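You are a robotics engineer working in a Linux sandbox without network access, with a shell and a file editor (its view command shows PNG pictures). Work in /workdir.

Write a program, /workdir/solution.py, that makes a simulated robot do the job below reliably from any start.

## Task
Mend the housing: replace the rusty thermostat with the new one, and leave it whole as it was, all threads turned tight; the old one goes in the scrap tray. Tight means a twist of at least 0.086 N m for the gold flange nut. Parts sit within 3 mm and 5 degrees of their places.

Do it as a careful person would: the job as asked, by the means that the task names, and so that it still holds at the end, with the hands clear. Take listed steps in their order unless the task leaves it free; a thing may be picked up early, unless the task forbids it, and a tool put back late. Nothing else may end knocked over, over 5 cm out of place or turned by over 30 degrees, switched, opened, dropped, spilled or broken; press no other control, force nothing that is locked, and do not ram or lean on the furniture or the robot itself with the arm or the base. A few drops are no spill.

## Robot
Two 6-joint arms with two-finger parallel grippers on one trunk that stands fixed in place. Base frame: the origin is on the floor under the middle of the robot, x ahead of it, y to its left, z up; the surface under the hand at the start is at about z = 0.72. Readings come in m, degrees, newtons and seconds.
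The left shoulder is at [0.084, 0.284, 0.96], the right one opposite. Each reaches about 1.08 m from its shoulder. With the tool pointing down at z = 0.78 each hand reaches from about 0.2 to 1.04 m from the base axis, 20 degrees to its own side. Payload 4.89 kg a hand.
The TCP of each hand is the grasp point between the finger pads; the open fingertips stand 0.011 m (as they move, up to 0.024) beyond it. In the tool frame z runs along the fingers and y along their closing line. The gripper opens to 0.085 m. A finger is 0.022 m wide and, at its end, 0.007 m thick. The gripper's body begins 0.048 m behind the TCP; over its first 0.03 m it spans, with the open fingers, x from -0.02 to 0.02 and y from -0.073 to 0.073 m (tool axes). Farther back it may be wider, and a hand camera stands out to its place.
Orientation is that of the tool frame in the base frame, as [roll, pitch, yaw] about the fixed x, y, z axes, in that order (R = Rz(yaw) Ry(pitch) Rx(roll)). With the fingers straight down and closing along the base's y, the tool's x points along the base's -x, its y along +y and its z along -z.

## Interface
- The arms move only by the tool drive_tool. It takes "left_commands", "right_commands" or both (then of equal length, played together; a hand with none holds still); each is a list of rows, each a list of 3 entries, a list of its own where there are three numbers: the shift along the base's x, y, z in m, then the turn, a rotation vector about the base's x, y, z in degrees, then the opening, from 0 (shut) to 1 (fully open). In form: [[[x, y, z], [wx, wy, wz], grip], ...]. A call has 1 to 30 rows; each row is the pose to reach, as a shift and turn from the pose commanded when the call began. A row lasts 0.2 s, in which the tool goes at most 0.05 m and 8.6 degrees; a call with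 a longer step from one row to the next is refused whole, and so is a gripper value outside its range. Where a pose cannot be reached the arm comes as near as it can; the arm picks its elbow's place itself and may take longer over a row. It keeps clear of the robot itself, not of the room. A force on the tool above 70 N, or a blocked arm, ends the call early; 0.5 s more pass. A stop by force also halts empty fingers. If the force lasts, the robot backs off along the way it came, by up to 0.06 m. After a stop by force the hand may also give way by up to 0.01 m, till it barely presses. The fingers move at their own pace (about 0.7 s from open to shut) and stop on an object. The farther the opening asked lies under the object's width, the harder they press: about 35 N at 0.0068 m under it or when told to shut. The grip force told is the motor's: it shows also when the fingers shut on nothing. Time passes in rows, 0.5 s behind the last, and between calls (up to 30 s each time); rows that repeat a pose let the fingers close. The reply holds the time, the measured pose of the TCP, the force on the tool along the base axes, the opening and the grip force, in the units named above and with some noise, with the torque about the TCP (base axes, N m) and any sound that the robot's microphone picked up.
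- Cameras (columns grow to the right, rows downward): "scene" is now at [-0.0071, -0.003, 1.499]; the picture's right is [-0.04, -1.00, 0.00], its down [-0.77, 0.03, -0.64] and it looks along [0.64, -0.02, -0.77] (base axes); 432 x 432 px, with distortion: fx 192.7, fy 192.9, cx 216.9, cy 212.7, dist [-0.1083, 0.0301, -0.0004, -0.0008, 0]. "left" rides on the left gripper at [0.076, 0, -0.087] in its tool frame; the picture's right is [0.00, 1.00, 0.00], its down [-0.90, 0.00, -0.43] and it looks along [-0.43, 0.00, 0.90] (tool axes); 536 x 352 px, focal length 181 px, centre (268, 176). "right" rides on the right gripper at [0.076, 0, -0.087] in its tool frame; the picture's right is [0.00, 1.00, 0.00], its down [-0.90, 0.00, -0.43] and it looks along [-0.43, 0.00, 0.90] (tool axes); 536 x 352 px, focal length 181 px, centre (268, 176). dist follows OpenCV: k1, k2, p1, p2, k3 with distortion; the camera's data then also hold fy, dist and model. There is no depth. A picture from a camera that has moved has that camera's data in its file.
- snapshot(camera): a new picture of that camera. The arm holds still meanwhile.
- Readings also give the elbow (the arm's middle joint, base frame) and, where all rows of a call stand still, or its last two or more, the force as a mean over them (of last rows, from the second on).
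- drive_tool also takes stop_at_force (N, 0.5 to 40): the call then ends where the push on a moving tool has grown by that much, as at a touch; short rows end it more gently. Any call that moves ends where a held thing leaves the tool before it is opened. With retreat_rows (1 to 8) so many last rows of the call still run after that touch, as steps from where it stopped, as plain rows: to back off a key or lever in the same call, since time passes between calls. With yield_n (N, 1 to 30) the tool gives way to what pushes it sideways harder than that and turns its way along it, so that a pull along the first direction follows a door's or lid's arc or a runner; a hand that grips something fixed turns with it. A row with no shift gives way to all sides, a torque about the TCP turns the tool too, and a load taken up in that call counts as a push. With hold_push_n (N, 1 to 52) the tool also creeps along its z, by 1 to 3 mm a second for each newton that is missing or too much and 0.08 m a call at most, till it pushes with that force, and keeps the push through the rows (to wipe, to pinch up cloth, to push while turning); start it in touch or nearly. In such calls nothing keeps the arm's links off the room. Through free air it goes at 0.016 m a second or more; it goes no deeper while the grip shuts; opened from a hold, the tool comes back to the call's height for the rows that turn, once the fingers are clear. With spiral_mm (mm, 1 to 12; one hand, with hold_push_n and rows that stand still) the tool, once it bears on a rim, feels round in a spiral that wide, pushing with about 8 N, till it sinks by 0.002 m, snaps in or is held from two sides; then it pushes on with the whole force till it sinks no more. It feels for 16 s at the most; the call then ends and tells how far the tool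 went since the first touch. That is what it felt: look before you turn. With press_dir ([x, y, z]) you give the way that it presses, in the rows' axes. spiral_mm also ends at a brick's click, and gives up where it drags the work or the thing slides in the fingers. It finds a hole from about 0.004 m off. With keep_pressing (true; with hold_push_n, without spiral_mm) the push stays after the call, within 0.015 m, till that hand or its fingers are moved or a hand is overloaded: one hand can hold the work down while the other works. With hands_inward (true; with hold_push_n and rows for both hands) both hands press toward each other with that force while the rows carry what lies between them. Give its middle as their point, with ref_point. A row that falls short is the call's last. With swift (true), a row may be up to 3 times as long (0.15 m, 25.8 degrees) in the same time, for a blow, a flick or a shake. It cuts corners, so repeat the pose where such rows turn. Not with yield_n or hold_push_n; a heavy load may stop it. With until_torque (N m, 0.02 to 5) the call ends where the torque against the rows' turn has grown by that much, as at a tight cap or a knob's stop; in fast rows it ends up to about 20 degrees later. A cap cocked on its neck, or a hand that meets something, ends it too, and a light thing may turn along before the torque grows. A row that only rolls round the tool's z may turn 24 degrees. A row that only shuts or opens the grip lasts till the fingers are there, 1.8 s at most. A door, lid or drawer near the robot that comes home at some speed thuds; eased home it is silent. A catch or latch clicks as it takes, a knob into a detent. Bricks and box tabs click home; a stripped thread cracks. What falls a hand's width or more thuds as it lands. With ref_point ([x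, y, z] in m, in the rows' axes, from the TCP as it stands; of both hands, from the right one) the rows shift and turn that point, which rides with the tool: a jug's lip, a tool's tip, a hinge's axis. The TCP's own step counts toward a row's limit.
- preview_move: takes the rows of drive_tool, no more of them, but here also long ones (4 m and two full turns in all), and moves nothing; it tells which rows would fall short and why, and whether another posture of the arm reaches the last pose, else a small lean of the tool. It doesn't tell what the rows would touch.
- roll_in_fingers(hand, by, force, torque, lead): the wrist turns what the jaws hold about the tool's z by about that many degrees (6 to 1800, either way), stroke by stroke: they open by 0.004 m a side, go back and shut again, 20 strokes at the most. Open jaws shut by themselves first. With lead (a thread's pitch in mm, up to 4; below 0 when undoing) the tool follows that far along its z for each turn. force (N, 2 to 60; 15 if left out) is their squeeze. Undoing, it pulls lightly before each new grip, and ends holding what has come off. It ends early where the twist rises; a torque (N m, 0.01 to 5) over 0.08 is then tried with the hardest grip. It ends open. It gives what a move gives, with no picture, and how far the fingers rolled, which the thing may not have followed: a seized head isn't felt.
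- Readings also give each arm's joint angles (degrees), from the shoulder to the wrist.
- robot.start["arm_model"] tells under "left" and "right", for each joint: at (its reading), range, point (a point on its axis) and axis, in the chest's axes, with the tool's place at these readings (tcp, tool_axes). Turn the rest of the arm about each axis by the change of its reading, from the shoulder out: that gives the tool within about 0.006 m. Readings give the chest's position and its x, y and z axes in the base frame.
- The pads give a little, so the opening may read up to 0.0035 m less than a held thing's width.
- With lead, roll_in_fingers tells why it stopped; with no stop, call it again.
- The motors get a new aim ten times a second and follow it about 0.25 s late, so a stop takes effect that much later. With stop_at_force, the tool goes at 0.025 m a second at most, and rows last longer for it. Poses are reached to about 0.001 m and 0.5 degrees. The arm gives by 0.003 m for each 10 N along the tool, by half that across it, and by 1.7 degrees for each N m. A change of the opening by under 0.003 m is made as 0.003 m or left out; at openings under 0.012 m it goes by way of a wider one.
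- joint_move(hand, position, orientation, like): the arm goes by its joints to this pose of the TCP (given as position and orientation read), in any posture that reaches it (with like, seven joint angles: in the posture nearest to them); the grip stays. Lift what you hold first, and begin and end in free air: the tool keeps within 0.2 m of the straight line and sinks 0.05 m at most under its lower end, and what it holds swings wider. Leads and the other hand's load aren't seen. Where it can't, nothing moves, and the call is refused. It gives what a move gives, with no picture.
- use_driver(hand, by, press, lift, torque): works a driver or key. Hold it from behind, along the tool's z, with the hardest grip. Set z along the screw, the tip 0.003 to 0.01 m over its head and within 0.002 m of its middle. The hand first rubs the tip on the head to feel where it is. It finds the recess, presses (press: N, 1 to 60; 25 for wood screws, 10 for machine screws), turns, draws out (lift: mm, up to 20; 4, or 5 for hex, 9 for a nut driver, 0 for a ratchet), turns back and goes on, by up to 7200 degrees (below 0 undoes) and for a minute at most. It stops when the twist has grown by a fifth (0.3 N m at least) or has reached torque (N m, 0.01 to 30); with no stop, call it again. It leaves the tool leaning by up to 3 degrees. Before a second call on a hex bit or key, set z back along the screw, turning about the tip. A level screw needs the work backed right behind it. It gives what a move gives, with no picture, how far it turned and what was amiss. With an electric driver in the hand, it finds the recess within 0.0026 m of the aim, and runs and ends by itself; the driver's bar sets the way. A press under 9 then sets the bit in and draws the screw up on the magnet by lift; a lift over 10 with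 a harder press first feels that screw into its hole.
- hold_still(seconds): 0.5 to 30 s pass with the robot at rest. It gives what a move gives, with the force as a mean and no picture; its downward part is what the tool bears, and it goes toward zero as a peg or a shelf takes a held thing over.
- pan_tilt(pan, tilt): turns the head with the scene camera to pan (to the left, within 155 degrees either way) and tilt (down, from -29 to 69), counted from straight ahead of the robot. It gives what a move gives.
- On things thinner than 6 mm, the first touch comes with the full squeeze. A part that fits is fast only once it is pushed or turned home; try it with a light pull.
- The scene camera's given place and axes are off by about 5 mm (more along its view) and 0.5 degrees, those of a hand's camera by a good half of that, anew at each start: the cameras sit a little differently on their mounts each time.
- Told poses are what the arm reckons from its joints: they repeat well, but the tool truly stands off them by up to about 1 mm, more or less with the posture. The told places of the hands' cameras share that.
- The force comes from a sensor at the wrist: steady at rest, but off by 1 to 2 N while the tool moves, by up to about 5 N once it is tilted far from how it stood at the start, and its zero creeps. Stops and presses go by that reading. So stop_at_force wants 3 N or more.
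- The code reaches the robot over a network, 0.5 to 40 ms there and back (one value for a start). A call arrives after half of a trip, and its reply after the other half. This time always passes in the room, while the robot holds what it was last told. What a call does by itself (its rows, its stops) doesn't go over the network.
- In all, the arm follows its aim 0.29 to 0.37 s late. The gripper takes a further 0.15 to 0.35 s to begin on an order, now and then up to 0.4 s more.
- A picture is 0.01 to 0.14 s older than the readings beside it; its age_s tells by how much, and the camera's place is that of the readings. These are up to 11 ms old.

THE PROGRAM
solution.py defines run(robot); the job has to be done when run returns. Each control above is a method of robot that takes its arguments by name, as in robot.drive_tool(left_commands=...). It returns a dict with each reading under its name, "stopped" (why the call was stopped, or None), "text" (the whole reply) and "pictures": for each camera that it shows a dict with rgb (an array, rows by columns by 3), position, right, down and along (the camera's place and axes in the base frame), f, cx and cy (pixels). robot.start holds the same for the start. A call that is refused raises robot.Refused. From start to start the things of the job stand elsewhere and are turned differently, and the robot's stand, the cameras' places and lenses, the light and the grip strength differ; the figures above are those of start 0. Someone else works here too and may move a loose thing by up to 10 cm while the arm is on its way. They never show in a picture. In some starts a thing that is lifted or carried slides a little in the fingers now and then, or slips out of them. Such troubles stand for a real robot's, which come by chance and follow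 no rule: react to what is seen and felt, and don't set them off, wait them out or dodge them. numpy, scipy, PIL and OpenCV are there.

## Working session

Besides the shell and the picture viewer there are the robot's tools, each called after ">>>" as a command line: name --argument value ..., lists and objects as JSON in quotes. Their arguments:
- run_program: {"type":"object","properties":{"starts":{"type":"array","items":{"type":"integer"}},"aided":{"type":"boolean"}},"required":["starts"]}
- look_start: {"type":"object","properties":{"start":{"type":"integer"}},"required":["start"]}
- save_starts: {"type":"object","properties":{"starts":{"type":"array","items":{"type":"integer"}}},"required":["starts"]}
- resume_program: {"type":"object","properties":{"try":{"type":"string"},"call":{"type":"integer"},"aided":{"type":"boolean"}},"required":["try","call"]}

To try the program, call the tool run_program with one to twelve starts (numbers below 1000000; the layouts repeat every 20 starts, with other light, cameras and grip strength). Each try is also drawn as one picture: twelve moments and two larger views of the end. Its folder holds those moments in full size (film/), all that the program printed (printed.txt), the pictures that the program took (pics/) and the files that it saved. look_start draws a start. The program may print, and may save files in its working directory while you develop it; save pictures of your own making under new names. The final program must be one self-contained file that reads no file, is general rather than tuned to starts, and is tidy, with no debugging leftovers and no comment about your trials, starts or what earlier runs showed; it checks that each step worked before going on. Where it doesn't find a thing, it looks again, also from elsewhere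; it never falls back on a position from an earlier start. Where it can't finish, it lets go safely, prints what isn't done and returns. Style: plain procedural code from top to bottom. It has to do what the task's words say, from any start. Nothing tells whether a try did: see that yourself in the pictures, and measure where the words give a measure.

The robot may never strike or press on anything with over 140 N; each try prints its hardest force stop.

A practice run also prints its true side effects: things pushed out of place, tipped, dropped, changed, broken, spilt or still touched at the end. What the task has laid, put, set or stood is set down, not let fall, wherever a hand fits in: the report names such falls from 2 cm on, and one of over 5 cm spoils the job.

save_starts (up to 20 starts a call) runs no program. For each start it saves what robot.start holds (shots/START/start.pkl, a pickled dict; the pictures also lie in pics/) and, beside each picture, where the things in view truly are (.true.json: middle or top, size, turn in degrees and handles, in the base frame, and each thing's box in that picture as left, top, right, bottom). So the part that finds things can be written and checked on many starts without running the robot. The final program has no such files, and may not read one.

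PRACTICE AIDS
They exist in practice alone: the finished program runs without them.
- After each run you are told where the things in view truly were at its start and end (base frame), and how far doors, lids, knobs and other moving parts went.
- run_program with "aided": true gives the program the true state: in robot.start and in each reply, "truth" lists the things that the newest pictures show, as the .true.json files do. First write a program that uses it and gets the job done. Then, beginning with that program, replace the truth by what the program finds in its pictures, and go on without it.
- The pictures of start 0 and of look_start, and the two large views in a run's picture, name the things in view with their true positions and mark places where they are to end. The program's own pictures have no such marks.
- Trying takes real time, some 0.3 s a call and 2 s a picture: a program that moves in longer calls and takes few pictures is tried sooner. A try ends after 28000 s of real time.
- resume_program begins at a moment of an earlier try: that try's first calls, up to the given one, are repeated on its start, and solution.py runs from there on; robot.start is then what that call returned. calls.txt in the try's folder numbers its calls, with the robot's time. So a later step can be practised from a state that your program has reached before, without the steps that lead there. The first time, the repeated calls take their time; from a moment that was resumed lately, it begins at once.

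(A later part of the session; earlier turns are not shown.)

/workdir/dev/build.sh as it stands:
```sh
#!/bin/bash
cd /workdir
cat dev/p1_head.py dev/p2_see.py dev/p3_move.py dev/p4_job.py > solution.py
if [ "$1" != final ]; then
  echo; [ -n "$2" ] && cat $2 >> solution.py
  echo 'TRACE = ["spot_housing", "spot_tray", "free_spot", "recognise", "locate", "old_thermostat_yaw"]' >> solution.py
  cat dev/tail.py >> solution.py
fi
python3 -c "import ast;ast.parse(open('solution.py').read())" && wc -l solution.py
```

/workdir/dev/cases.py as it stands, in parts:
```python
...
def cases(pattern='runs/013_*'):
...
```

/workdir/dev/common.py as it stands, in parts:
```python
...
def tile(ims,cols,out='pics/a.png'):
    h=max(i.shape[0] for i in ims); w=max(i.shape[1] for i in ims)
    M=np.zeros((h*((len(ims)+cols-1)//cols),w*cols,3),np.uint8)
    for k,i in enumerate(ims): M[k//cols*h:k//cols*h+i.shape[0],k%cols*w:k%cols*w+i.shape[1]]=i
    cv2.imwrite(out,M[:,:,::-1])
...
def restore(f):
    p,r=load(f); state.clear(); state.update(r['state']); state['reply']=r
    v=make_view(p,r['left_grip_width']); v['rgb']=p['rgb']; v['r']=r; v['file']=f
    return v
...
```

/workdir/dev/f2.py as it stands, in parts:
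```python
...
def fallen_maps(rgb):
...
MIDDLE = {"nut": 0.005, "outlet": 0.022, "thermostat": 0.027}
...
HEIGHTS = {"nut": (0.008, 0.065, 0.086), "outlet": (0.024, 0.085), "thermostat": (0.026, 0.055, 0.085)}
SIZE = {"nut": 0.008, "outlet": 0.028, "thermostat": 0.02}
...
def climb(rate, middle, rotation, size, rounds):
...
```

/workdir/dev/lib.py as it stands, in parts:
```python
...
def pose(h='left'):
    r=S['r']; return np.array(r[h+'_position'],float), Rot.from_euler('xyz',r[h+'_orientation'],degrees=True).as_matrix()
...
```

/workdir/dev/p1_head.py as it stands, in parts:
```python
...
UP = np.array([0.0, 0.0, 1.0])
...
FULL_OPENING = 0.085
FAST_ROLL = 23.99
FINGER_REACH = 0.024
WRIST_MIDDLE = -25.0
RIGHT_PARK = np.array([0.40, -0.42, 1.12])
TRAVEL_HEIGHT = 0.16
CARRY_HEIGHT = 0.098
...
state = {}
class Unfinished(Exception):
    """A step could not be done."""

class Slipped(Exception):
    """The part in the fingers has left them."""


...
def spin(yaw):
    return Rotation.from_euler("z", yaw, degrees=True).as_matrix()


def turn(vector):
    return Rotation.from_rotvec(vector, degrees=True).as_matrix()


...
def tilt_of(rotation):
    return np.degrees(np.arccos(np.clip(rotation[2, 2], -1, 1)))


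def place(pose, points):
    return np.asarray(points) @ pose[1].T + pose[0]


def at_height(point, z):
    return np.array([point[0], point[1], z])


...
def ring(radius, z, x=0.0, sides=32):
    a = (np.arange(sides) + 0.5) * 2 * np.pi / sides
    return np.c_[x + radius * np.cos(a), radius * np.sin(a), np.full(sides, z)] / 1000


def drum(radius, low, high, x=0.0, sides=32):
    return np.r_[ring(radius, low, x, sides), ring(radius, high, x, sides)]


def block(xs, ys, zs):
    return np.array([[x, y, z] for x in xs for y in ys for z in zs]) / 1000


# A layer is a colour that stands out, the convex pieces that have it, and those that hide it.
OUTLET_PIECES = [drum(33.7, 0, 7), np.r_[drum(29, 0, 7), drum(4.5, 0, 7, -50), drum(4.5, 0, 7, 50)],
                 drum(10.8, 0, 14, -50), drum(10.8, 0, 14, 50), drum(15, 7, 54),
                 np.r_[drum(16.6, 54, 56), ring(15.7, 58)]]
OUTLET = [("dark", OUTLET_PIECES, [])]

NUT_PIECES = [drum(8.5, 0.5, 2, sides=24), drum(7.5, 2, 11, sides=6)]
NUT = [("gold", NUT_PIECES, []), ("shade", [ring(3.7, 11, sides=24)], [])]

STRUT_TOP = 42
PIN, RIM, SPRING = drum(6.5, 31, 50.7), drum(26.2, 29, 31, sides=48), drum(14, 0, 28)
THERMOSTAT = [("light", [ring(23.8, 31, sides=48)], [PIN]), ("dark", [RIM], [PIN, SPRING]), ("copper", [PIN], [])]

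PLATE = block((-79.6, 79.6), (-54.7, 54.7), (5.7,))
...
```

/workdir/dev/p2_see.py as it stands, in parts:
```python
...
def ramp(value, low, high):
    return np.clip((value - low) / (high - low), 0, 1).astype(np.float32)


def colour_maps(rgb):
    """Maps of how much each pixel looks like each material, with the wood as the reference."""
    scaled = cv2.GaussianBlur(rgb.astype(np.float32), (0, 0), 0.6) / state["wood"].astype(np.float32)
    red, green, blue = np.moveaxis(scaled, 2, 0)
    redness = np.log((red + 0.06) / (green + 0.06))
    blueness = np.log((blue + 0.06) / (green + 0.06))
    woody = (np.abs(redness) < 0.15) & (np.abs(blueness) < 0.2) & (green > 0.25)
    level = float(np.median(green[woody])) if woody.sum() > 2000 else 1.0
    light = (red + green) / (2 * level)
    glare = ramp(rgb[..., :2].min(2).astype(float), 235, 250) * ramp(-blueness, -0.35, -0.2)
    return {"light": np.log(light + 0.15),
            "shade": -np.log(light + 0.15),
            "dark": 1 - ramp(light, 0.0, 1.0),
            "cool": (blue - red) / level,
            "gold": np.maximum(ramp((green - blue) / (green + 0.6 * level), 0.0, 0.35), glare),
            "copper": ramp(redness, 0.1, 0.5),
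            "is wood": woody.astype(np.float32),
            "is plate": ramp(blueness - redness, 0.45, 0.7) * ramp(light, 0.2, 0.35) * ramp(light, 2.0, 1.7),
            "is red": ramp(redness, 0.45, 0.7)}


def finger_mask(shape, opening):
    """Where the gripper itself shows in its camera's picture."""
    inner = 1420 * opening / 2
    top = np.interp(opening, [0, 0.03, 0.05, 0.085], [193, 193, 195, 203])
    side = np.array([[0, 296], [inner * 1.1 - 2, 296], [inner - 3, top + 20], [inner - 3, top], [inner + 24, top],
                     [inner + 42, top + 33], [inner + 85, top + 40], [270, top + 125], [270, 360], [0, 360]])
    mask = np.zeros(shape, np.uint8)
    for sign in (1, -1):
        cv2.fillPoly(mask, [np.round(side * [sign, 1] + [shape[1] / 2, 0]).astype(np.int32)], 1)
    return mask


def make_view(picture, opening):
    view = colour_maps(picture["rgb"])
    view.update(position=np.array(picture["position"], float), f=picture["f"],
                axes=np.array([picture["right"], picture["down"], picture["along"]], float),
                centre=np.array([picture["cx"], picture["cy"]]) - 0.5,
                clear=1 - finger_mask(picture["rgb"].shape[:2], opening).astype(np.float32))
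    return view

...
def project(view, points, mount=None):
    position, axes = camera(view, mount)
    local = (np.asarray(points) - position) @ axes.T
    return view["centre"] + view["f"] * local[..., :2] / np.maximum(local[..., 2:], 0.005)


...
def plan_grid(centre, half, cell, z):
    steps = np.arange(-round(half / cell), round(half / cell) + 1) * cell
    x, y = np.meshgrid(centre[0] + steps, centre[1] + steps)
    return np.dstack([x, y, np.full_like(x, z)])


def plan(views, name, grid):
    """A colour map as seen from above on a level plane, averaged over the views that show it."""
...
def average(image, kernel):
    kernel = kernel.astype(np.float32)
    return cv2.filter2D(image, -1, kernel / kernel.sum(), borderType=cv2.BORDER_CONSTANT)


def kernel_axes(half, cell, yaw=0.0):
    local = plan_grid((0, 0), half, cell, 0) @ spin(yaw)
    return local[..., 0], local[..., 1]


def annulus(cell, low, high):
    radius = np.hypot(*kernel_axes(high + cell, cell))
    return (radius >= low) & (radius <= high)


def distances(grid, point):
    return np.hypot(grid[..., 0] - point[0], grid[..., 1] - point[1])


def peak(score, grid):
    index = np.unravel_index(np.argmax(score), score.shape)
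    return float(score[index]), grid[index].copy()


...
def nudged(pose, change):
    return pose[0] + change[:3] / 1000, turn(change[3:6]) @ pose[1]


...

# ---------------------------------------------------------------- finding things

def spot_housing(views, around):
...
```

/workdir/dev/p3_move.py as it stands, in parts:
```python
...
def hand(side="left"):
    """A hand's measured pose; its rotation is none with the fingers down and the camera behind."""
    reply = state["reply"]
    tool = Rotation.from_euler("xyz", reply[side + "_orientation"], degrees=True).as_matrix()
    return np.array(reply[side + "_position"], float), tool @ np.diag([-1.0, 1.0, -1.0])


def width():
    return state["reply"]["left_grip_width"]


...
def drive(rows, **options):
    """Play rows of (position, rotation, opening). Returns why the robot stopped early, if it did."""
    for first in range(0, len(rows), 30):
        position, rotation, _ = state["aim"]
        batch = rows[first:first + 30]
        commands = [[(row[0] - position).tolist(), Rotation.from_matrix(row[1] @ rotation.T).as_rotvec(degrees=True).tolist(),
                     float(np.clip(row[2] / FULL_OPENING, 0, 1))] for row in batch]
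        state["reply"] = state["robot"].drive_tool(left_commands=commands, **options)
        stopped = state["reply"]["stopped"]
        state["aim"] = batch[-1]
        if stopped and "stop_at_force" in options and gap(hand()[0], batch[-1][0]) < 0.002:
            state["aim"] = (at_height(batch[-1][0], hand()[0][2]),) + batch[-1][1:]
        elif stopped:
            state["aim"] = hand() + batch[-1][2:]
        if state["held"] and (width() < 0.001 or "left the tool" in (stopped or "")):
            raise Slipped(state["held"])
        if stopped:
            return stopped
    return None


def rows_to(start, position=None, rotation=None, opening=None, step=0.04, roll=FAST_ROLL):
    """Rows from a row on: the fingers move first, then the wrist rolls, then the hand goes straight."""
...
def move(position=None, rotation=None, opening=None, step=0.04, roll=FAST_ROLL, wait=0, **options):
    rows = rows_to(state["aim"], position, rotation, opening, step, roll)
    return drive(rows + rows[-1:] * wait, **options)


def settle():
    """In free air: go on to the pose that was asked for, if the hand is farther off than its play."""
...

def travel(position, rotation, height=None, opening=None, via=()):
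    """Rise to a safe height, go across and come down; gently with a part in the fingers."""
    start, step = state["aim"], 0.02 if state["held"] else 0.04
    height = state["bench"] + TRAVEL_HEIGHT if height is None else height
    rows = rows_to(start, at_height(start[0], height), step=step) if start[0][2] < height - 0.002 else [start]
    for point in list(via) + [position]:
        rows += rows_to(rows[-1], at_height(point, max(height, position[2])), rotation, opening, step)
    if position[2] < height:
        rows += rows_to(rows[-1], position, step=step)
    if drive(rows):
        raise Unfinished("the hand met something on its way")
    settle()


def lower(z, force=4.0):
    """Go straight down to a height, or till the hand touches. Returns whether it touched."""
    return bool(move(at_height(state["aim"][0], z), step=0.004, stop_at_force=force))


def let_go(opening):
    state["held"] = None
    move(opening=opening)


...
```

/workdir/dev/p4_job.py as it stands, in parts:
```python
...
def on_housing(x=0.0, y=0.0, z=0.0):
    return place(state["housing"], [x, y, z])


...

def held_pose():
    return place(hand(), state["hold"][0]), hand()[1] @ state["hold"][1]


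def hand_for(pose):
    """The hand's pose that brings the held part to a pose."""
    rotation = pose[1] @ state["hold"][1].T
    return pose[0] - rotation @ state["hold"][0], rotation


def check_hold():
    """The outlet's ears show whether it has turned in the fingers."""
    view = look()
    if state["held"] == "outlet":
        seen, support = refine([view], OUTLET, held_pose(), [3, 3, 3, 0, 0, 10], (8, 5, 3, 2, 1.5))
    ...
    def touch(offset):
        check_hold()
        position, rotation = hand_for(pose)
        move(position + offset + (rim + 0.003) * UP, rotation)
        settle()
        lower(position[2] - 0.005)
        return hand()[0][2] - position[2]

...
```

View /workdir/pics/a.png

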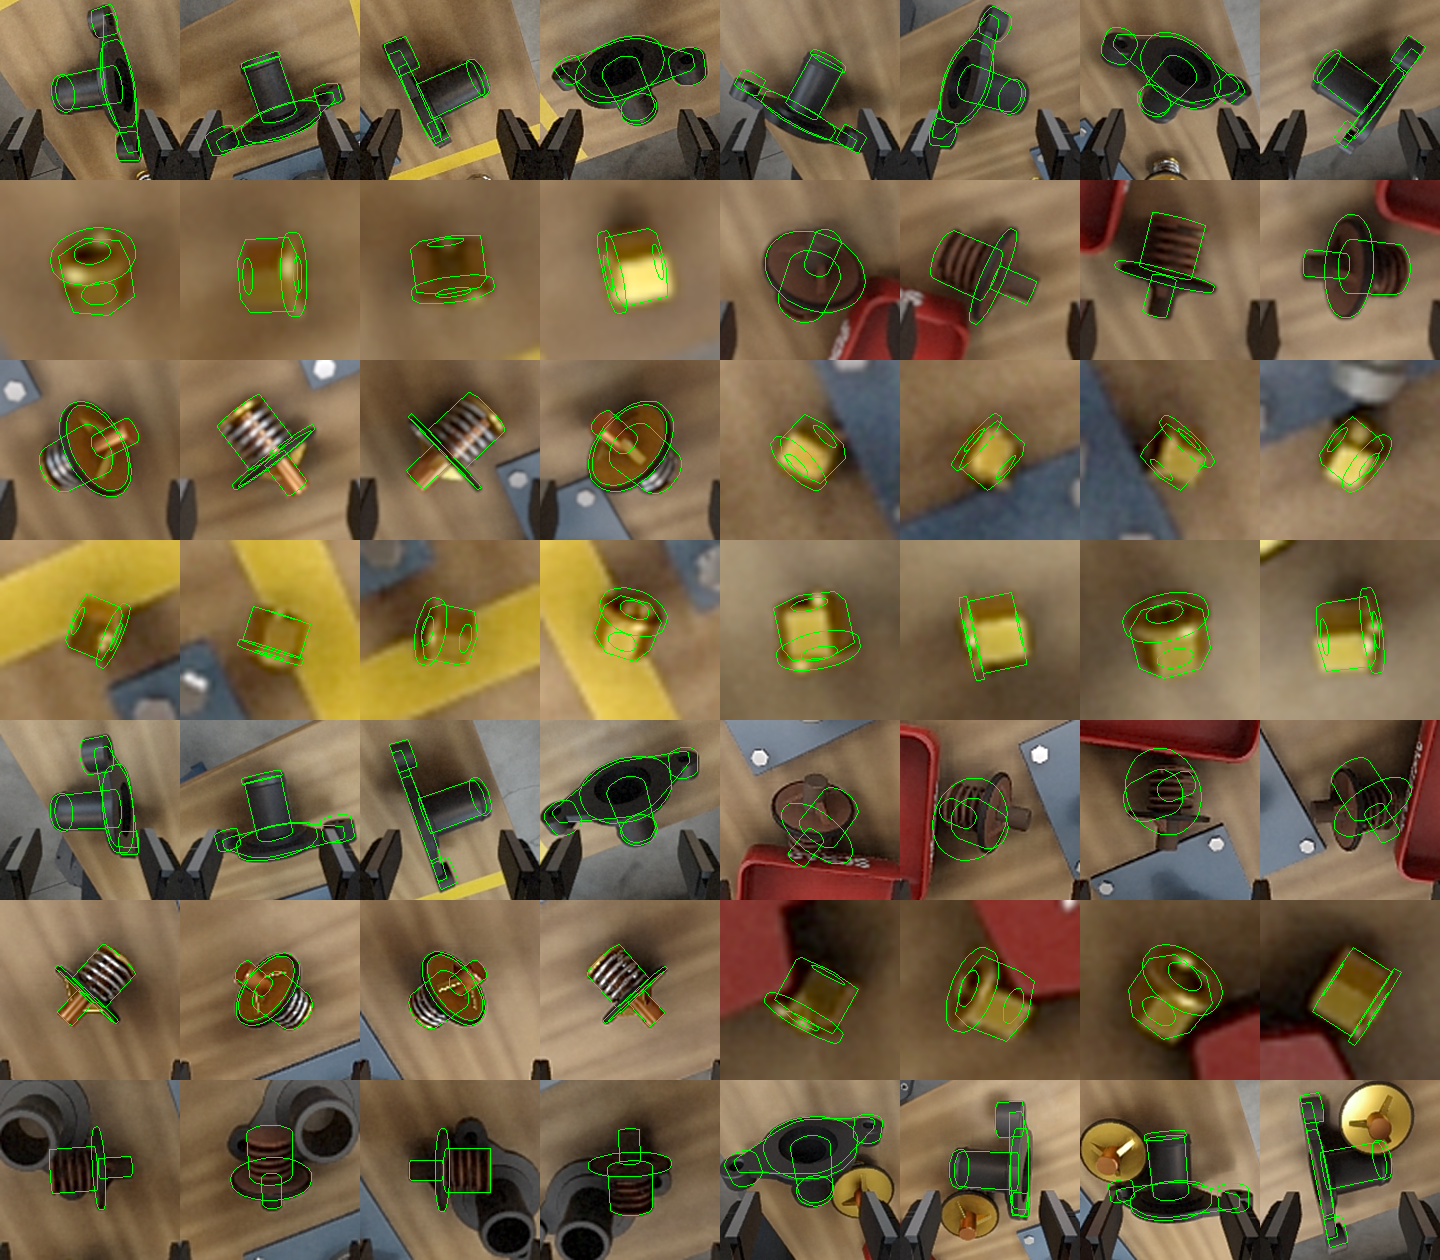

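```bash
cd /workdir && cat > dev/f3.py <<'E'
from f2 import *
import f2
E_EPS=float(os.environ.get('EPS',0.04)); EW=float(os.environ.get('EW',1.5))
def more_maps(rgb):
    m = fallen_maps(rgb)
    tone = np.log(cv2.GaussianBlur(rgb.astype(np.float32), (0, 0), 0.6) / state["wood"].astype(np.float32) + 0.15)
    slope = cv2.Sobel(tone, -1, 1, 0, scale=1/8) + 1j * cv2.Sobel(tone, -1, 0, 1, scale=1/8)
    edge = (slope ** 2).mean(2) / ((np.abs(slope) ** 2).mean(2) + E_EPS ** 2)
    m["edge"] = np.dstack([edge.real, edge.imag]).astype(np.float32)
    return m

HEX = NUT_PIECES[1]
PAINT = {
    "nut": [("nut", NUT_PIECES[0])] + [("nut", HEX[[i, (i + 1) % 6, i + 6, (i + 1) % 6 + 6]]) for i in range(6)]
           + [("nut", HEX[6:]), ("dark", ring(3.7, 0.5)), ("dark", ring(3.7, 11.1))],
    "outlet": [("grey", piece) for piece in OUTLET_PIECES],
    "new thermostat": [("brass", PIN), ("brass", ring(23.8, 31)), ("dark", RIM), ("steel", SPRING)],
    "old thermostat": [("rust", PIN), ("rust", RIM), ("rust", SPRING)],
}
REST = {"nut": [(0, 0), (103, 0), (96, 30), (180, 0)], "outlet": [(0, 0), (109, 28), (109, -28)], "thermostat": [(0, 0), (69, 0), (125, 0)]}

def likeness(views, paint, pose, split=False):
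    """How well the views show a painted shape at a pose: by its colours against their surroundings, and by its edges."""
    sums = np.zeros(4)
    centres = np.array([piece.mean(0) for _, piece in paint])
    for view in views:
        flat = [project(view, place(pose, piece)) for _, piece in paint]
        low, high = np.min([p.min(0) for p in flat], 0), np.max([p.max(0) for p in flat], 0)
        zoom = 52 / max(high - low)
        shift = 36 - zoom * (low + high) / 2
        labels = np.zeros((72, 72), np.uint8)
        away = centres - (view["position"] - pose[0]) @ pose[1]
        for i in np.lexsort((-np.linalg.norm(away, axis=1), -np.abs(away[:, 2]).round(6))):
            cv2.fillConvexPoly(labels, cv2.convexHull(np.round((flat[i] * zoom + shift) * 16).astype(np.int32)), int(i) + 1, shift=4)
        matrix = np.c_[np.eye(2) * zoom, shift]
        patch = {name: cv2.warpAffine(view[name], matrix, (72, 72)) for name in {"clear", "edge"} | {name for name, _ in paint}}
        clear = patch["clear"]
        band = cv2.dilate(np.minimum(labels, 1), np.ones((11, 11), np.uint8)) * (labels == 0) * clear
        around = {name: (band * patch[name]).sum() / (band.sum() + 1) for name, _ in paint}
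        colour = sum((clear * (labels == i + 1) * (patch[name] - around[name])).sum() for i, (name, _) in enumerate(paint))
        slope = (cv2.Sobel(labels, cv2.CV_32F, 1, 0) + 1j * cv2.Sobel(labels, cv2.CV_32F, 0, 1)) ** 2
        slope /= np.abs(slope) + 1
        edges = (clear * (slope.real * patch["edge"][..., 0] + slope.imag * patch["edge"][..., 1])).sum()
        weight = 0.3 + 0.7 * clear
        sums += colour, (weight * (labels > 0)).sum(), edges, (weight * np.abs(slope)).sum()
    if split: return sums[0] / sums[1], sums[2] / sums[3]
    return sums[0] / sums[1] + EW * sums[2] / sums[3]

def fallen_pose(name, views, around, half):
    k = name.split()[-1]
    paint = PAINT["nut" if k == "nut" else name]
    size = SIZE[k]; cell = size / 6
    def rate(middle, rotation):
        unrest = min(abs(tilt_of(rotation) - tilt) for tilt, _ in REST[k])
        return likeness(views, paint, (middle - MIDDLE[k] * rotation[:, 2], rotation)) - 0.003 * unrest
    spots = []
    for height in HEIGHTS[k]:
        grid = plan_grid(around, half + 2 * size, cell, state["bench"] + height)
        colour = plan(views, paint[0][0], grid)
        score = average(colour, annulus(cell, 0, size)) - average(colour, annulus(cell, 1.5 * size, 2.2 * size))
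        score *= (distances(grid, around) < half) & (distances(grid, on_housing()) < (0.07 if height > 0.03 else 1))
        for _ in range(4):
            spots.append(peak(score, grid))
            score *= distances(grid, spots[-1][1]) > 0.8 * size
    spots = sorted(spots, key=lambda s: -s[0])[:5]
    starts = []
    for s, spot in spots:
        if s < 0.4 * spots[0][0]: continue
        for tilt, roll in REST[k]:
            options = [spin(yaw) @ turn([tilt, 0, 0]) @ spin(roll) for yaw in range(0, 360, 20)]
            starts += [climb(rate, spot, r, size, [0.25]) for r in sorted(options, key=lambda r: -rate(spot, r))[:3 if 0 < tilt < 180 else 1]]
    starts = sorted(starts, key=lambda s: -s[0])[:6]
    res = sorted([climb(rate, m, r, size, [0.12, 0.06]) for _, m, r in starts], key=lambda s: -s[0])
    return [(s, (m - MIDDLE[k] * r[:, 2], r), m) for s, m, r in res]
def prep(fs, name):
    vs = [restore(f) for f in fs]
    for v in vs: v.update(more_maps(v["rgb"]))
    return vs
f2.prep=prep; f2.fallen_pose=fallen_pose; f2.PAINT=PAINT
if __name__ == '__main__':
    from multiprocessing import Pool
    cv2.setNumThreads(1)
    C = cases(); ims = []
    J=[(i, c, sys.argv[1]) for i, c in enumerate(C) if len(sys.argv)<3 or sys.argv[2] in c['name']]
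    with Pool(os.cpu_count()) as p: out = p.map(one, J)
    for (i,c,_), (line, im) in zip(J, out):
        print(line)
        if c['tilt'] > 20: ims += im
    tile(ims, 8)
E
OMP_NUM_THREADS=1 python3 dev/f3.py near
```

```text
 0 first nut true t0 | 1.29 t1 az-103 d[ 0. -1.  2.] | 1.29/t0/0 1.28/t4/-109 1.25/t180/150 1.23/t165/-78 1.22/t169/11 10s
 1 second nut true t0 | 1.29 t0 az0 d[ 0.  -0.5  1.5] | 1.29/t1/-62 1.28/t180/-162 1.28/t176/-76 1.27/t180/-30 1.22/t173/57 11s
 2 outlet true t109 | 1.12 t109 az131 d[ 4.7 -6.   1.7] | 1.09/t109/130 1.08/t107/131 1.07/t107/130 1.06/t106/129 1.04/t109/135 8s
 3 first nut true t0 | 1.36 t0 az0 d[ 0.9 -0.9  1.6] | 1.35/t1/177 1.35/t2/173 1.33/t172/-159 1.32/t176/-120 1.31/t179/156 11s
 4 second nut true t0 | 1.20 t0 az-105 d[ 1.  -0.7  0.6] | 1.06/t180/-141 0.73/t89/64 0.60/t97/61 0.58/t103/66 0.57/t98/63 11s
 5 outlet true t0 | 1.20 t0 az-176 d[ 1.  -0.7 -8.7] | 1.20/t0/0 1.19/t0/0 0.88/t6/91 0.70/t125/-70 0.68/t123/-64 9s
 6 first nut true t0 | 1.39 t0 az0 d[0.  0.  0.8] | 1.38/t1/-90 1.35/t180/20 1.34/t180/143 1.34/t173/-7 1.34/t171/115 10s
 7 second nut true t0 | 1.07 t4 az96 d[ 0.3 -1.  -0.7] | 0.95/t173/-162 0.54/t117/-105 0.50/t103/53 0.49/t119/49 0.47/t96/-70 11s
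 8 outlet true t109 | 1.02 t111 az-7 d[-8.3  0.4  1. ] | 1.01/t111/-7 1.01/t108/-7 1.00/t109/-9 1.00/t109/-6 0.99/t109/-5 8s
 9 first nut true t0 | 1.48 t1 az108 d[-0.4 -0.5 -2. ] | 1.47/t0/0 1.47/t1/-122 1.47/t1/-82 1.25/t176/94 1.24/t177/95 14s
10 second nut true t101 | 1.23 t102 az-152 d[ 0.5  0.2 -0.5] | 1.22/t103/-154 1.22/t103/-152 1.22/t103/-152 1.18/t103/-152 0.96/t15/180 11s
11 old thermostat true t69 | 1.35 t69 az7 d[ 0.2 -1.  -0.8] | 1.34/t68/7 1.34/t69/5 1.33/t67/7 0.91/t128/-132 0.85/t0/0 6s
12 new thermostat true t69 | 1.26 t69 az-30 d[ 1.1 -1.5 -2. ] | 1.24/t69/-29 1.24/t71/-28 1.24/t71/-30 1.22/t68/-31 0.76/t125/110 7s
13 outlet true t7 | 1.20 t8 az153 d[ -0.   -2.  -10.7] | 1.00/t6/132 0.99/t8/79 0.89/t149/119 0.82/t111/8 0.74/t136/177 8s
14 first nut true t0 | 1.37 t0 az71 d[-0.5 -0.5  0.5] | 1.37/t0/0 1.34/t178/-82 1.34/t180/-41 1.34/t175/-50 1.30/t163/-57 12s
15 second nut true t103 | 1.14 t104 az85 d[-0.7 -0.9  0.5] | 1.13/t96/81 1.13/t99/84 1.13/t98/86 1.11/t93/-7 1.10/t95/-9 11s
16 outlet true t0 | 1.34 t0 az-4 d[ -0.   -0.  -10.3] | 1.32/t0/0 1.31/t0/0 0.93/t0/0 0.78/t131/-62 0.76/t128/111 8s
17 first nut true t0 | 1.31 t1 az66 d[ 1.1 -0.4  1.1] | 1.30/t0/0 1.29/t171/-162 1.29/t173/2 1.27/t172/66 1.25/t167/-81 10s
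18 second nut true t96 | 0.85 t103 az92 d[ 1.7 -2.   0.6] | 0.85/t101/97 0.84/t92/90 0.83/t105/93 0.78/t78/-82 0.70/t0/0 10s
19 outlet true t0 | 1.17 t0 az0 d[ 1.  -0.  -9.2] | 1.15/t0/-176 0.86/t4/86 0.86/t6/44 0.67/t122/-62 0.63/t121/-51 9s
20 first nut true t0 | 1.34 t3 az122 d[ 0.5 -0.7  0.4] | 1.34/t0/0 1.34/t180/-40 1.32/t174/-137 1.31/t174/-138 1.31/t171/-149 11s
21 second nut true t0 | 1.32 t0 az0 d[0.4 0.3 0.4] | 1.30/t180/-15 0.89/t92/-131 0.89/t89/-136 0.89/t94/-130 0.88/t96/-132 10s
22 old thermostat true t4 | 1.35 t3 az12 d[ 0.7 -0.3  0.4] | 1.35/t0/0 1.35/t0/0 1.34/t0/0 1.34/t4/1 1.34/t1/44 6s
23 new thermostat true t0 | 1.74 t0 az0 d[0.2 0.7 1.4] | 1.73/t0/0 1.71/t1/143 1.71/t3/-163 1.70/t3/151 1.70/t0/86 7s
24 outlet true t0 | 1.35 t2 az-44 d[ 0.4  0.6 -9.9] | 1.34/t0/-173 1.33/t0/0 1.07/t166/116 1.05/t164/141 0.80/t111/-130 8s
25 first nut true t96 | 1.25 t94 az26 d[ 0.  -0.4  0.5] | 1.24/t95/28 1.24/t99/25 1.23/t94/26 1.23/t95/29 1.21/t91/24 11s
26 second nut true t0 | 1.02 t8 az30 d[-1.  -0.9 -1. ] | 1.00/t172/-154 0.63/t88/111 0.57/t110/31 0.56/t104/40 0.56/t108/46 11s
27 old thermostat true t6 | 1.39 t0 az0 d[ 0.7 -0.3 -1. ] | 1.39/t4/75 1.39/t4/86 1.39/t2/52 1.38/t4/90 1.38/t2/128 5s
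28 new thermostat true t6 | 1.45 t7 az-86 d[0.7 0.2 0.2] | 1.44/t7/-86 1.44/t5/-65 1.44/t7/-97 1.43/t4/-93 1.42/t8/-104 7s
29 outlet true t109 | 1.05 t108 az123 d[ 2.3 -6.   0.7] | 1.03/t106/121 1.01/t108/120 1.01/t105/124 1.00/t106/124 0.74/t108/121 8s
30 first nut true t0 | 1.53 t1 az-163 d[-0.4 -0.5 -0.1] | 1.53/t0/0 1.53/t0/-82 1.52/t1/26 1.21/t176/-169 1.21/t172/-145 11s
31 second nut true t0 | 1.19 t4 az0 d[ 0.  -1.1 -0.1] | 1.19/t3/-7 1.19/t0/180 1.16/t173/134 1.15/t174/140 1.15/t169/97 13s
32 old thermostat true t69 | 1.15 t70 az15 d[ 0.7 -0.5  0.8] | 1.15/t70/17 0.69/t124/152 0.69/t61/159 0.68/t124/-62 0.68/t124/-68 5s
33 new thermostat true t69 | 1.33 t70 az156 d[-0.5  0.2  0.8] | 1.33/t69/156 1.33/t70/155 1.32/t69/155 1.32/t72/156 0.83/t130/-47 7s
34 outlet true t0 | 1.25 t0 az97 d[-0.7 -1.3 -9.9] | 1.25/t0/0 1.25/t2/93 1.24/t2/-151 0.71/t131/112 0.68/t138/151 8s
35 first nut true t0 | 1.34 t0 az0 d[0.  0.  0.9] | 1.33/t0/-57 1.33/t180/74 1.32/t180/-110 1.31/t4/19 1.31/t177/104 10s
36 second nut true t101 | 1.00 t105 az-7 d[-1.   0.   2.4] | 1.00/t103/-9 1.00/t100/-10 0.99/t104/-9 0.99/t103/-9 0.98/t102/-9 11s
37 old thermostat true t94 | 1.06 t92 az-67 d[ 1.1 -1.5  0.2] | 1.01/t89/-70 0.84/t4/99 0.84/t4/0 0.78/t136/-159 0.77/t139/-161 5s
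38 new thermostat true t0 | 1.87 t1 az-87 d[ 0.7 -0.5  2.4] | 1.87/t0/-90 1.86/t3/-123 1.85/t3/150 1.84/t0/-60 1.83/t5/-95 9s
39 outlet true t0 | 1.29 t0 az0 d[ 1.  -0.  -9.6] | 1.29/t0/0 1.28/t0/0 1.28/t2/-19 0.87/t155/-67 0.87/t154/-67 8s
40 first nut true t0 | 1.45 t0 az0 d[-0.5  0.   0.3] | 1.45/t0/-174 1.44/t1/-68 1.42/t4/-122 1.18/t176/94 1.18/t177/82 11s
41 second nut true t0 | 1.45 t2 az22 d[-0.9 -0.5  0.3] | 1.44/t4/-90 1.44/t1/-151 1.15/t180/110 1.14/t180/-70 1.13/t177/88 11s
42 outlet true t109 | 1.15 t108 az-157 d[ 6.3  2.7 -0.8] | 1.14/t107/-158 1.10/t105/-158 1.09/t106/-155 1.08/t104/-154 0.93/t108/-153 8s
```

View /workdir/pics/a.png

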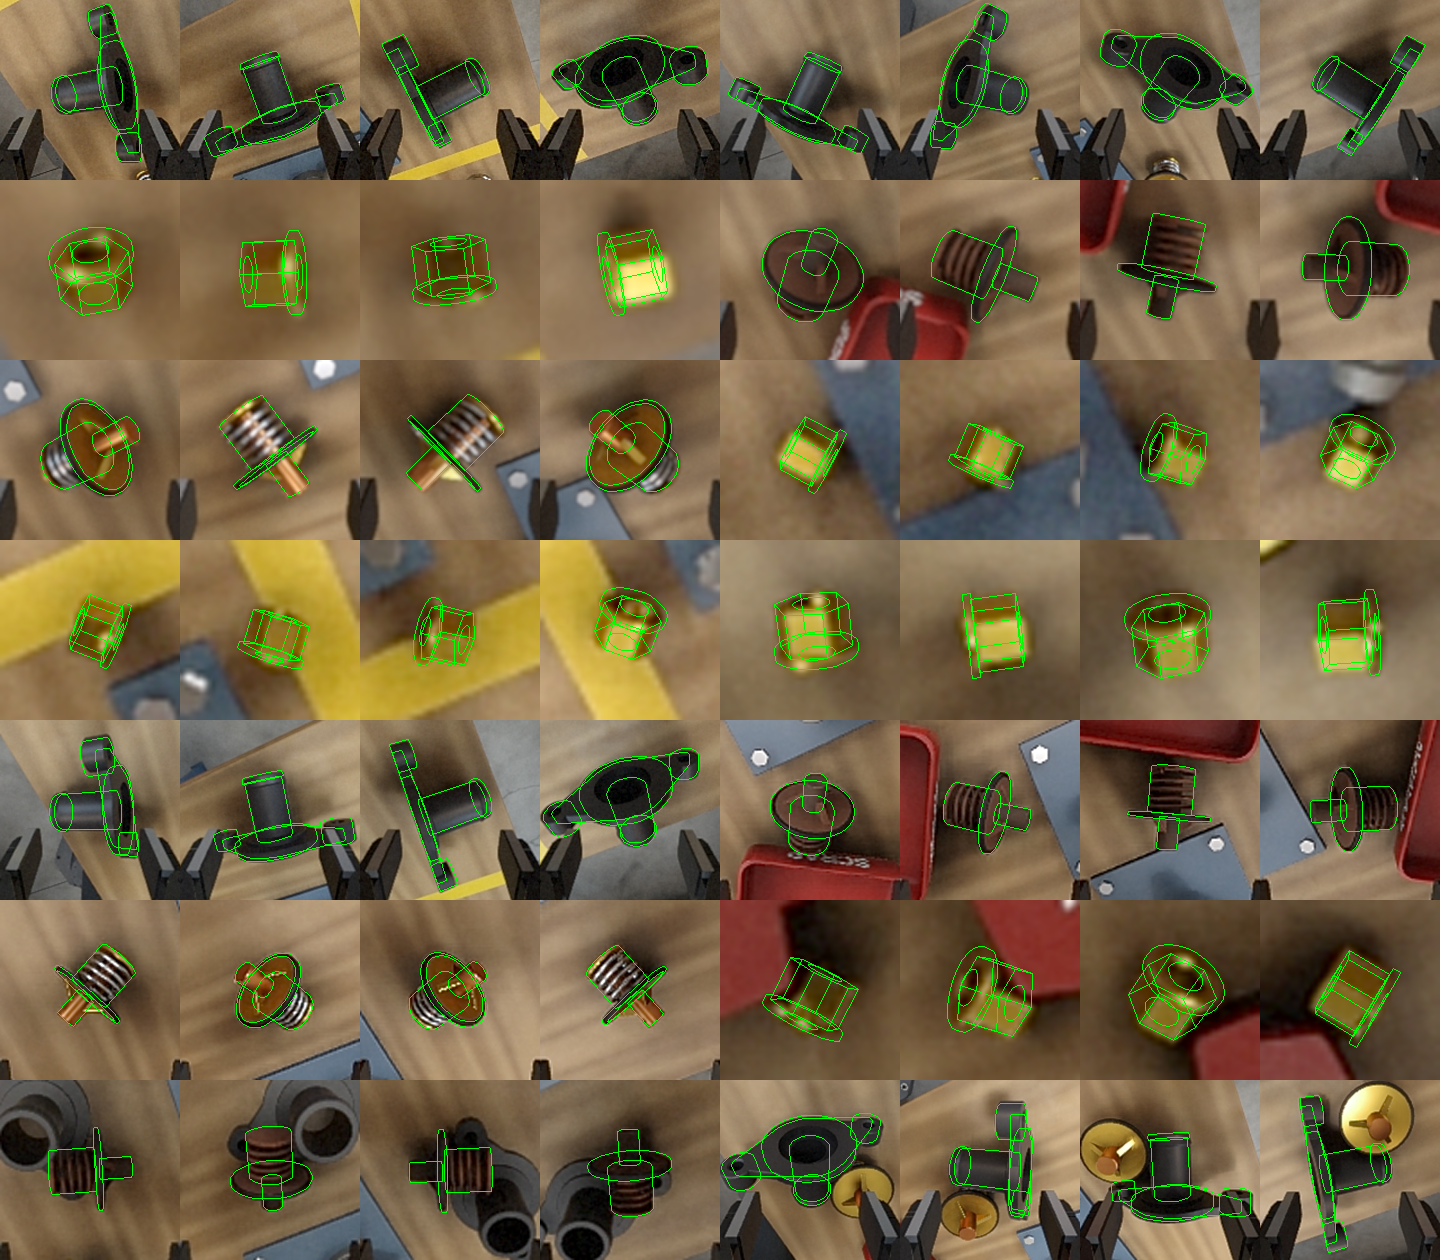

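```bash
cd /workdir && mkdir -p dev/old2 && cp dev/p?_*.py dev/old2/ && python3 - <<'E'
import re
p=open('dev/p1_head.py').read()
p=p.replace('''FINGER_REACH = 0.024
WRIST_MIDDLE = -25.0
''','''WRIST_MIDDLE = -25.0
LEANS = np.arange(-40, 41, 10)
''')
p=p.replace('''class Slipped(Exception):
    """The part in the fingers has left them."""
''','''class Astray(Exception):
    """A part has slipped from the fingers, or doesn't stand where and as it should."""
''')
p=p.replace('''# A layer is a colour that stands out, the convex pieces that have it, and those that hide it.
''','''# A layer is a colour that stands out, the convex pieces that have it, and those that hide it.
# A paint gives each convex piece or face of a part with its material.
''')
p=p.replace('''OUTLET = [("dark", OUTLET_PIECES, [])]

NUT_PIECES = [drum(8.5, 0.5, 2, sides=24), drum(7.5, 2, 11, sides=6)]
NUT = [("gold", NUT_PIECES, []), ("shade", [ring(3.7, 11, sides=24)], [])]
''','''OUTLET = [("dark", OUTLET_PIECES, [])]
OUTLET_PAINT = [("grey", piece) for piece in OUTLET_PIECES]

COLLAR, HEXAGON, HOLE = drum(8.5, 0.5, 2, sides=24), drum(7.5, 2, 11, sides=6), ring(3.7, 11.1, sides=24)
NUT = [("gold", [COLLAR, HEXAGON], []), ("shade", [HOLE], [])]
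NUT_PAINT = ([("speck", COLLAR), ("speck", HEXAGON[6:]), ("dark", HOLE), ("dark", ring(3.7, 0.5))]
             + [("speck", HEXAGON[[i, (i + 1) % 6, i + 6, (i + 1) % 6 + 6]]) for i in range(6)])
''')
p=p.replace('''PIN, RIM, SPRING = drum(6.5, 31, 50.7), drum(26.2, 29, 31, sides=48), drum(14, 0, 28)
THERMOSTAT = [("light", [ring(23.8, 31, sides=48)], [PIN]), ("dark", [RIM], [PIN, SPRING]), ("copper", [PIN], [])]
''','''PIN, SPRING = drum(6.5, 31, 50.7), drum(14, 0, 28)
DISC, RIM = ring(23.8, 31, sides=48), drum(26.2, 29, 31, sides=48)
THERMOSTAT = [("light", [DISC], [PIN]), ("dark", [RIM], [PIN, SPRING]), ("copper", [PIN], [])]
NEW_PAINT = [("brass", PIN), ("brass", DISC), ("dark", RIM), ("steel", SPRING)]
OLD_PAINT = [("rust", PIN), ("rust", RIM), ("rust", SPRING)]
''')
p+='''
# Points on top of what the hand has to keep clear of: the housing, the leaflet behind it, the tray.
HOUSING_TOPS = np.concatenate([ring(36, 60), ring(28, 60), block((-14, 0, 14), (-40, -50, -62), (50,)),
                               ring(8, 48, 45) @ spin(-45), ring(8, 48, 60) @ spin(-45)]
                              + [ring(r, z, x) for x in (-50, 50) for r, z in ((12, 60), (4, 88))])
LEAFLET_TOPS = np.concatenate([block(range(-400, 401, 20), (-100 - back,), (min(2.6 * back, 265),))
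                               for back in range(10, 300, 20)])
TRAY_TOPS = np.concatenate([block(range(-60, 61, 6), (56, 60), (30,)) @ spin(yaw) for yaw in (0, 90, 180, 270)])


def finger_reach(opening):
    """How far the fingertips stand beyond the TCP."""
    return np.interp(opening, [0.02, 0.04, 0.06, FULL_OPENING], [0.024, 0.0225, 0.019, 0.011])


def fingertips(opening):
    return block((-11, 11), (-500 * opening, 500 * opening), (-1000 * finger_reach(opening),))


def hand_balls(opening):
    """Balls (x, y, z, radius) that cover the fingers, their links, the camera and the wrist."""
    half, tip = 500 * opening, -1000 * finger_reach(opening)
    side = [(x, half + 4, tip + z, 5.5) for x in (-6, 6) for z in (5, 15, 25, 35)]
    side += [(0, half + 14, tip + 48, 17), (0, 6 + half / 2, 45, 21), (0, 42 + half / 4, 58, 22)]
    body = [(-80, 0, 105, 32), (0, 0, 85, 42), (0, 0, 130, 45), (0, 0, 185, 55), (0, 0, 242, 70)]
    return np.r_[side, np.multiply(side, [1, -1, 1, 1]), body] / 1000
'''
open('dev/p1_head.py','w').write(p)

p=open('dev/p2_see.py').read()
old=p[p.index('def colour_maps(rgb):'):p.index('def finger_mask')]
new='''def colour_maps(rgb):
    """Maps of how much each pixel looks like each material, with the wood as the reference."""
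    scaled = cv2.GaussianBlur(rgb.astype(np.float32), (0, 0), 0.6) / state["wood"].astype(np.float32)
    red, green, blue = np.moveaxis(scaled, 2, 0)
    redness = np.log((red + 0.06) / (green + 0.06))
    blueness = np.log((blue + 0.06) / (green + 0.06))
    woody = (np.abs(redness) < 0.15) & (np.abs(blueness) < 0.2) & (green > 0.25)
    level = float(np.median(green[woody])) if woody.sum() > 2000 else 1.0
    light = (red + green) / (2 * level)
    glare = ramp(rgb[..., :2].min(2).astype(float), 235, 250) * ramp(-blueness, -0.35, -0.2)
    gold = np.maximum(ramp((green - blue) / (green + 0.6 * level), 0.0, 0.35), glare)
    copper, tray = ramp(redness, 0.1, 0.5), ramp(redness, 0.45, 0.7)
    plate = ramp(blueness - redness, 0.45, 0.7) * ramp(light, 0.2, 0.35) * ramp(light, 2.0, 1.7)
    grey = np.maximum(ramp(blueness - redness, 0.1, 0.35) * ramp(light, 1.2, 0.7), ramp(light, 0.25, 0.12))
    rust = np.maximum(ramp(redness, 0.08, 0.25) * ramp(light, 1.1, 0.8), ramp(light, 0.4, 0.2))
    return {"tone": np.log(scaled + 0.15),
            "light": np.log(light + 0.15),
            "shade": -np.log(light + 0.15),
            "dark": 1 - ramp(light, 0.0, 1.0),
            "cool": (blue - red) / level,
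            "gold": gold,
            "copper": copper,
            "brass": np.maximum(gold, copper) * ramp(light, 0.2, 0.45) * (1 - tray),
            "rust": rust * ramp(redness, -0.2, 0.0) * (1 - tray),
            "grey": grey * (1 - plate),
            "steel": 1 - woody.astype(np.float32),
            "wood": woody.astype(np.float32),
            "plate": plate,
            "tray": tray}


def with_detail(view):
    """A view with two more maps: the edges' directions, and gold that is no part of a straight stripe."""
    tone = view["tone"]
    slope = cv2.Sobel(tone, -1, 1, 0, scale=1 / 8) + 1j * cv2.Sobel(tone, -1, 0, 1, scale=1 / 8)
    edge = (slope ** 2).mean(2) / ((np.abs(slope) ** 2).mean(2) + 0.04 ** 2)
    stripes = [average(tone, np.abs(kernel_axes(35, 1, yaw)[0]) < 0.6) for yaw in range(0, 180, 10)]
    speck = view["gold"] * ramp(np.abs(tone - np.array(stripes)).max(3).min(0), 0.06, 0.2)
    return dict(view, edge=np.dstack([edge.real, edge.imag]).astype(np.float32), speck=speck)


'''
p=p.replace(old,new).replace('"is plate"','"plate"').replace('"is wood"','"wood"').replace('"is red"','"tray"')
p=p.replace('''# ---------------------------------------------------------------- finding things
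''','''def painted(view, paint, pose):
    """A small drawing of a painted part, piece by piece, and the map from the view's pixels to it."""
    flat = [project(view, place(pose, piece)) for _, piece in paint]
    low, high = np.concatenate(flat).min(0), np.concatenate(flat).max(0)
    zoom = 52 / max(high - low)
    shift = 36 - zoom * (low + high) / 2
    away = np.array([piece.mean(0) for _, piece in paint]) - (view["position"] - pose[0]) @ pose[1]
    drawing = np.zeros((72, 72), np.uint8)
    for i in np.lexsort((-np.linalg.norm(away, axis=1), -np.abs(away[:, 2]).round(6))):
        hull = cv2.convexHull(np.round((flat[i] * zoom + shift) * 16).astype(np.int32))
        cv2.fillConvexPoly(drawing, hull, int(i) + 1, shift=4)
    return drawing, np.c_[np.eye(2) * zoom, shift]


def likeness(views, paint, pose):
    """How well the views show a part at a pose: by its materials against what is round it, and by its edges."""
    materials, sums = {material for material, _ in paint}, np.zeros(4)
    for view in views:
        drawing, matrix = painted(view, paint, pose)
        patch = {key: cv2.warpAffine(view[key], matrix, drawing.shape) for key in materials | {"clear", "edge"}}
        clear, weight = patch["clear"], 0.3 + 0.7 * patch["clear"]
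        band = clear * (drawing == 0) * (cv2.dilate(drawing, np.ones((11, 11), np.uint8)) > 0)
        contrast = {key: clear * (patch[key] - (band * patch[key]).sum() / (band.sum() + 1)) for key in materials}
        slope = (cv2.Sobel(drawing, cv2.CV_32F, 1, 0) + 1j * cv2.Sobel(drawing, cv2.CV_32F, 0, 1)) ** 2
        slope /= np.abs(slope) + 1
        sums += (sum(contrast[material][drawing == i + 1].sum() for i, (material, _) in enumerate(paint)),
                 weight[drawing > 0].sum(),
                 (clear * (slope.real * patch["edge"][..., 0] + slope.imag * patch["edge"][..., 1])).sum(),
                 (weight * np.abs(slope)).sum())
    return sums[0] / sums[1] + 1.5 * sums[2] / (sums[3] + 1)


def climb(rate, pose, size, scales):
    """Shift and turn a pose in steps for as long as its rating grows. Returns the rating and the pose."""
    best = rate(pose)
    for scale in scales:
        for _ in range(4):
            before = best
            for step in np.r_[np.eye(6), -np.eye(6)] * scale:
                trial = nudged(pose, step * np.repeat([1000 * size, 60], 3))
                score = rate(trial)
                if score > best:
                    best, pose = score, trial
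            if best == before:
                break
    return best, pose


# ---------------------------------------------------------------- finding things
''')
open('dev/p2_see.py','w').write(p)

p=open('dev/p3_move.py').read()
p=p.replace('''        if state["held"] and (width() < 0.001 or "left the tool" in (stopped or "")):
            raise Slipped(state["held"])
''','''        if state["held"] and (width() < 0.001 or "left the tool" in (stopped or "")):
            state["places"][state["held"]], state["held"] = held_pose(), None
            raise Astray
''')
old=p[p.index('def travel('):p.index('def lower(')]
new='''def travel(position, rotation, height=None, opening=None, via=()):
    """Rise to a safe height, go across, and come down ready to stop at a touch."""
    start, step = state["aim"], 0.02 if state["held"] else 0.04
    height = state["bench"] + TRAVEL_HEIGHT if height is None else height
    rows = rows_to(start, at_height(start[0], height), step=step) if start[0][2] < height - 0.002 else [start]
    for point in list(via) + [position]:
        rows += rows_to(rows[-1], at_height(point, max(height, position[2])), rotation, opening, step)
    if drive(rows):
        raise Unfinished("the hand met something on its way")
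    settle()
    if position[2] < height - 0.001 and lower(position[2], 8.0):
        move(hand()[0] + 0.01 * UP)


'''
p=p.replace(old,new)
p=p.replace('''def let_go(opening):
    state["held"] = None
    move(opening=opening)
''','''def held_pose():
    return place(hand(), state["hold"][0]), hand()[1] @ state["hold"][1]


def hand_for(pose):
    """The hand's pose that brings the held part to a pose."""
    rotation = pose[1] @ state["hold"][1].T
    return pose[0] - rotation @ state["hold"][0], rotation


def let_go(opening):
    state["places"][state["held"]], state["held"] = held_pose(), None
    move(opening=opening)
''')
open('dev/p3_move.py','w').write(p)
E
grep -n "TRACE\|Slipped" dev/tail.py dev/build.sh; cat dev/inhand.py | head -30
```

```text
dev/tail.py:48:for _name in TRACE:
dev/build.sh:6:  echo 'TRACE = ["spot_housing", "spot_tray", "free_spot", "recognise", "locate", "old_thermostat_yaw"]' >> solution.py
# in-hand truth offsets and moves of things, per run
from common import *
NAMES={'first nut':'gold flange nut','second nut':'gold flange nut','outlet':'coolant outlet','old thermostat':'rusty thermostat','new thermostat':'new thermostat'}
GR={'nut':0.0272-0.0055,'outlet':0.055-0.029,'thermostat':0.067-0.0255}
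for d in sys.argv[1:]:
    out=[]
    for f in sorted(glob.glob(d+'/v*.pkl')):
        p,r=load(f); h=r['state']['held']
        if not h: continue
        tcp=np.array(r['left_position']); yaw=r['left_orientation'][2]-180
        ts=truth(r,NAMES[h])
        if not ts: continue
        t=min(ts,key=lambda t:np.linalg.norm(t['centre']-tcp))
        e=(t['centre']-tcp)@spin(yaw)*1000+[0,0,1000*GR[h.split()[-1]]]
        dy=wrap(t['yaw']-yaw-90,{'nut':60,'outlet':180,'thermostat':120}[h.split()[-1]])
        if np.abs(e).max()>1.6 or t['tilt']>1 or abs(dy)>2.5: out.append('%s %s %s d%s t%d y%.0f'%(f[-8:-4],h,r['where'].replace('handle>',''),np.round(e,1),t['tilt'],dy))
    print(d,*out,sep='\n    ')
```

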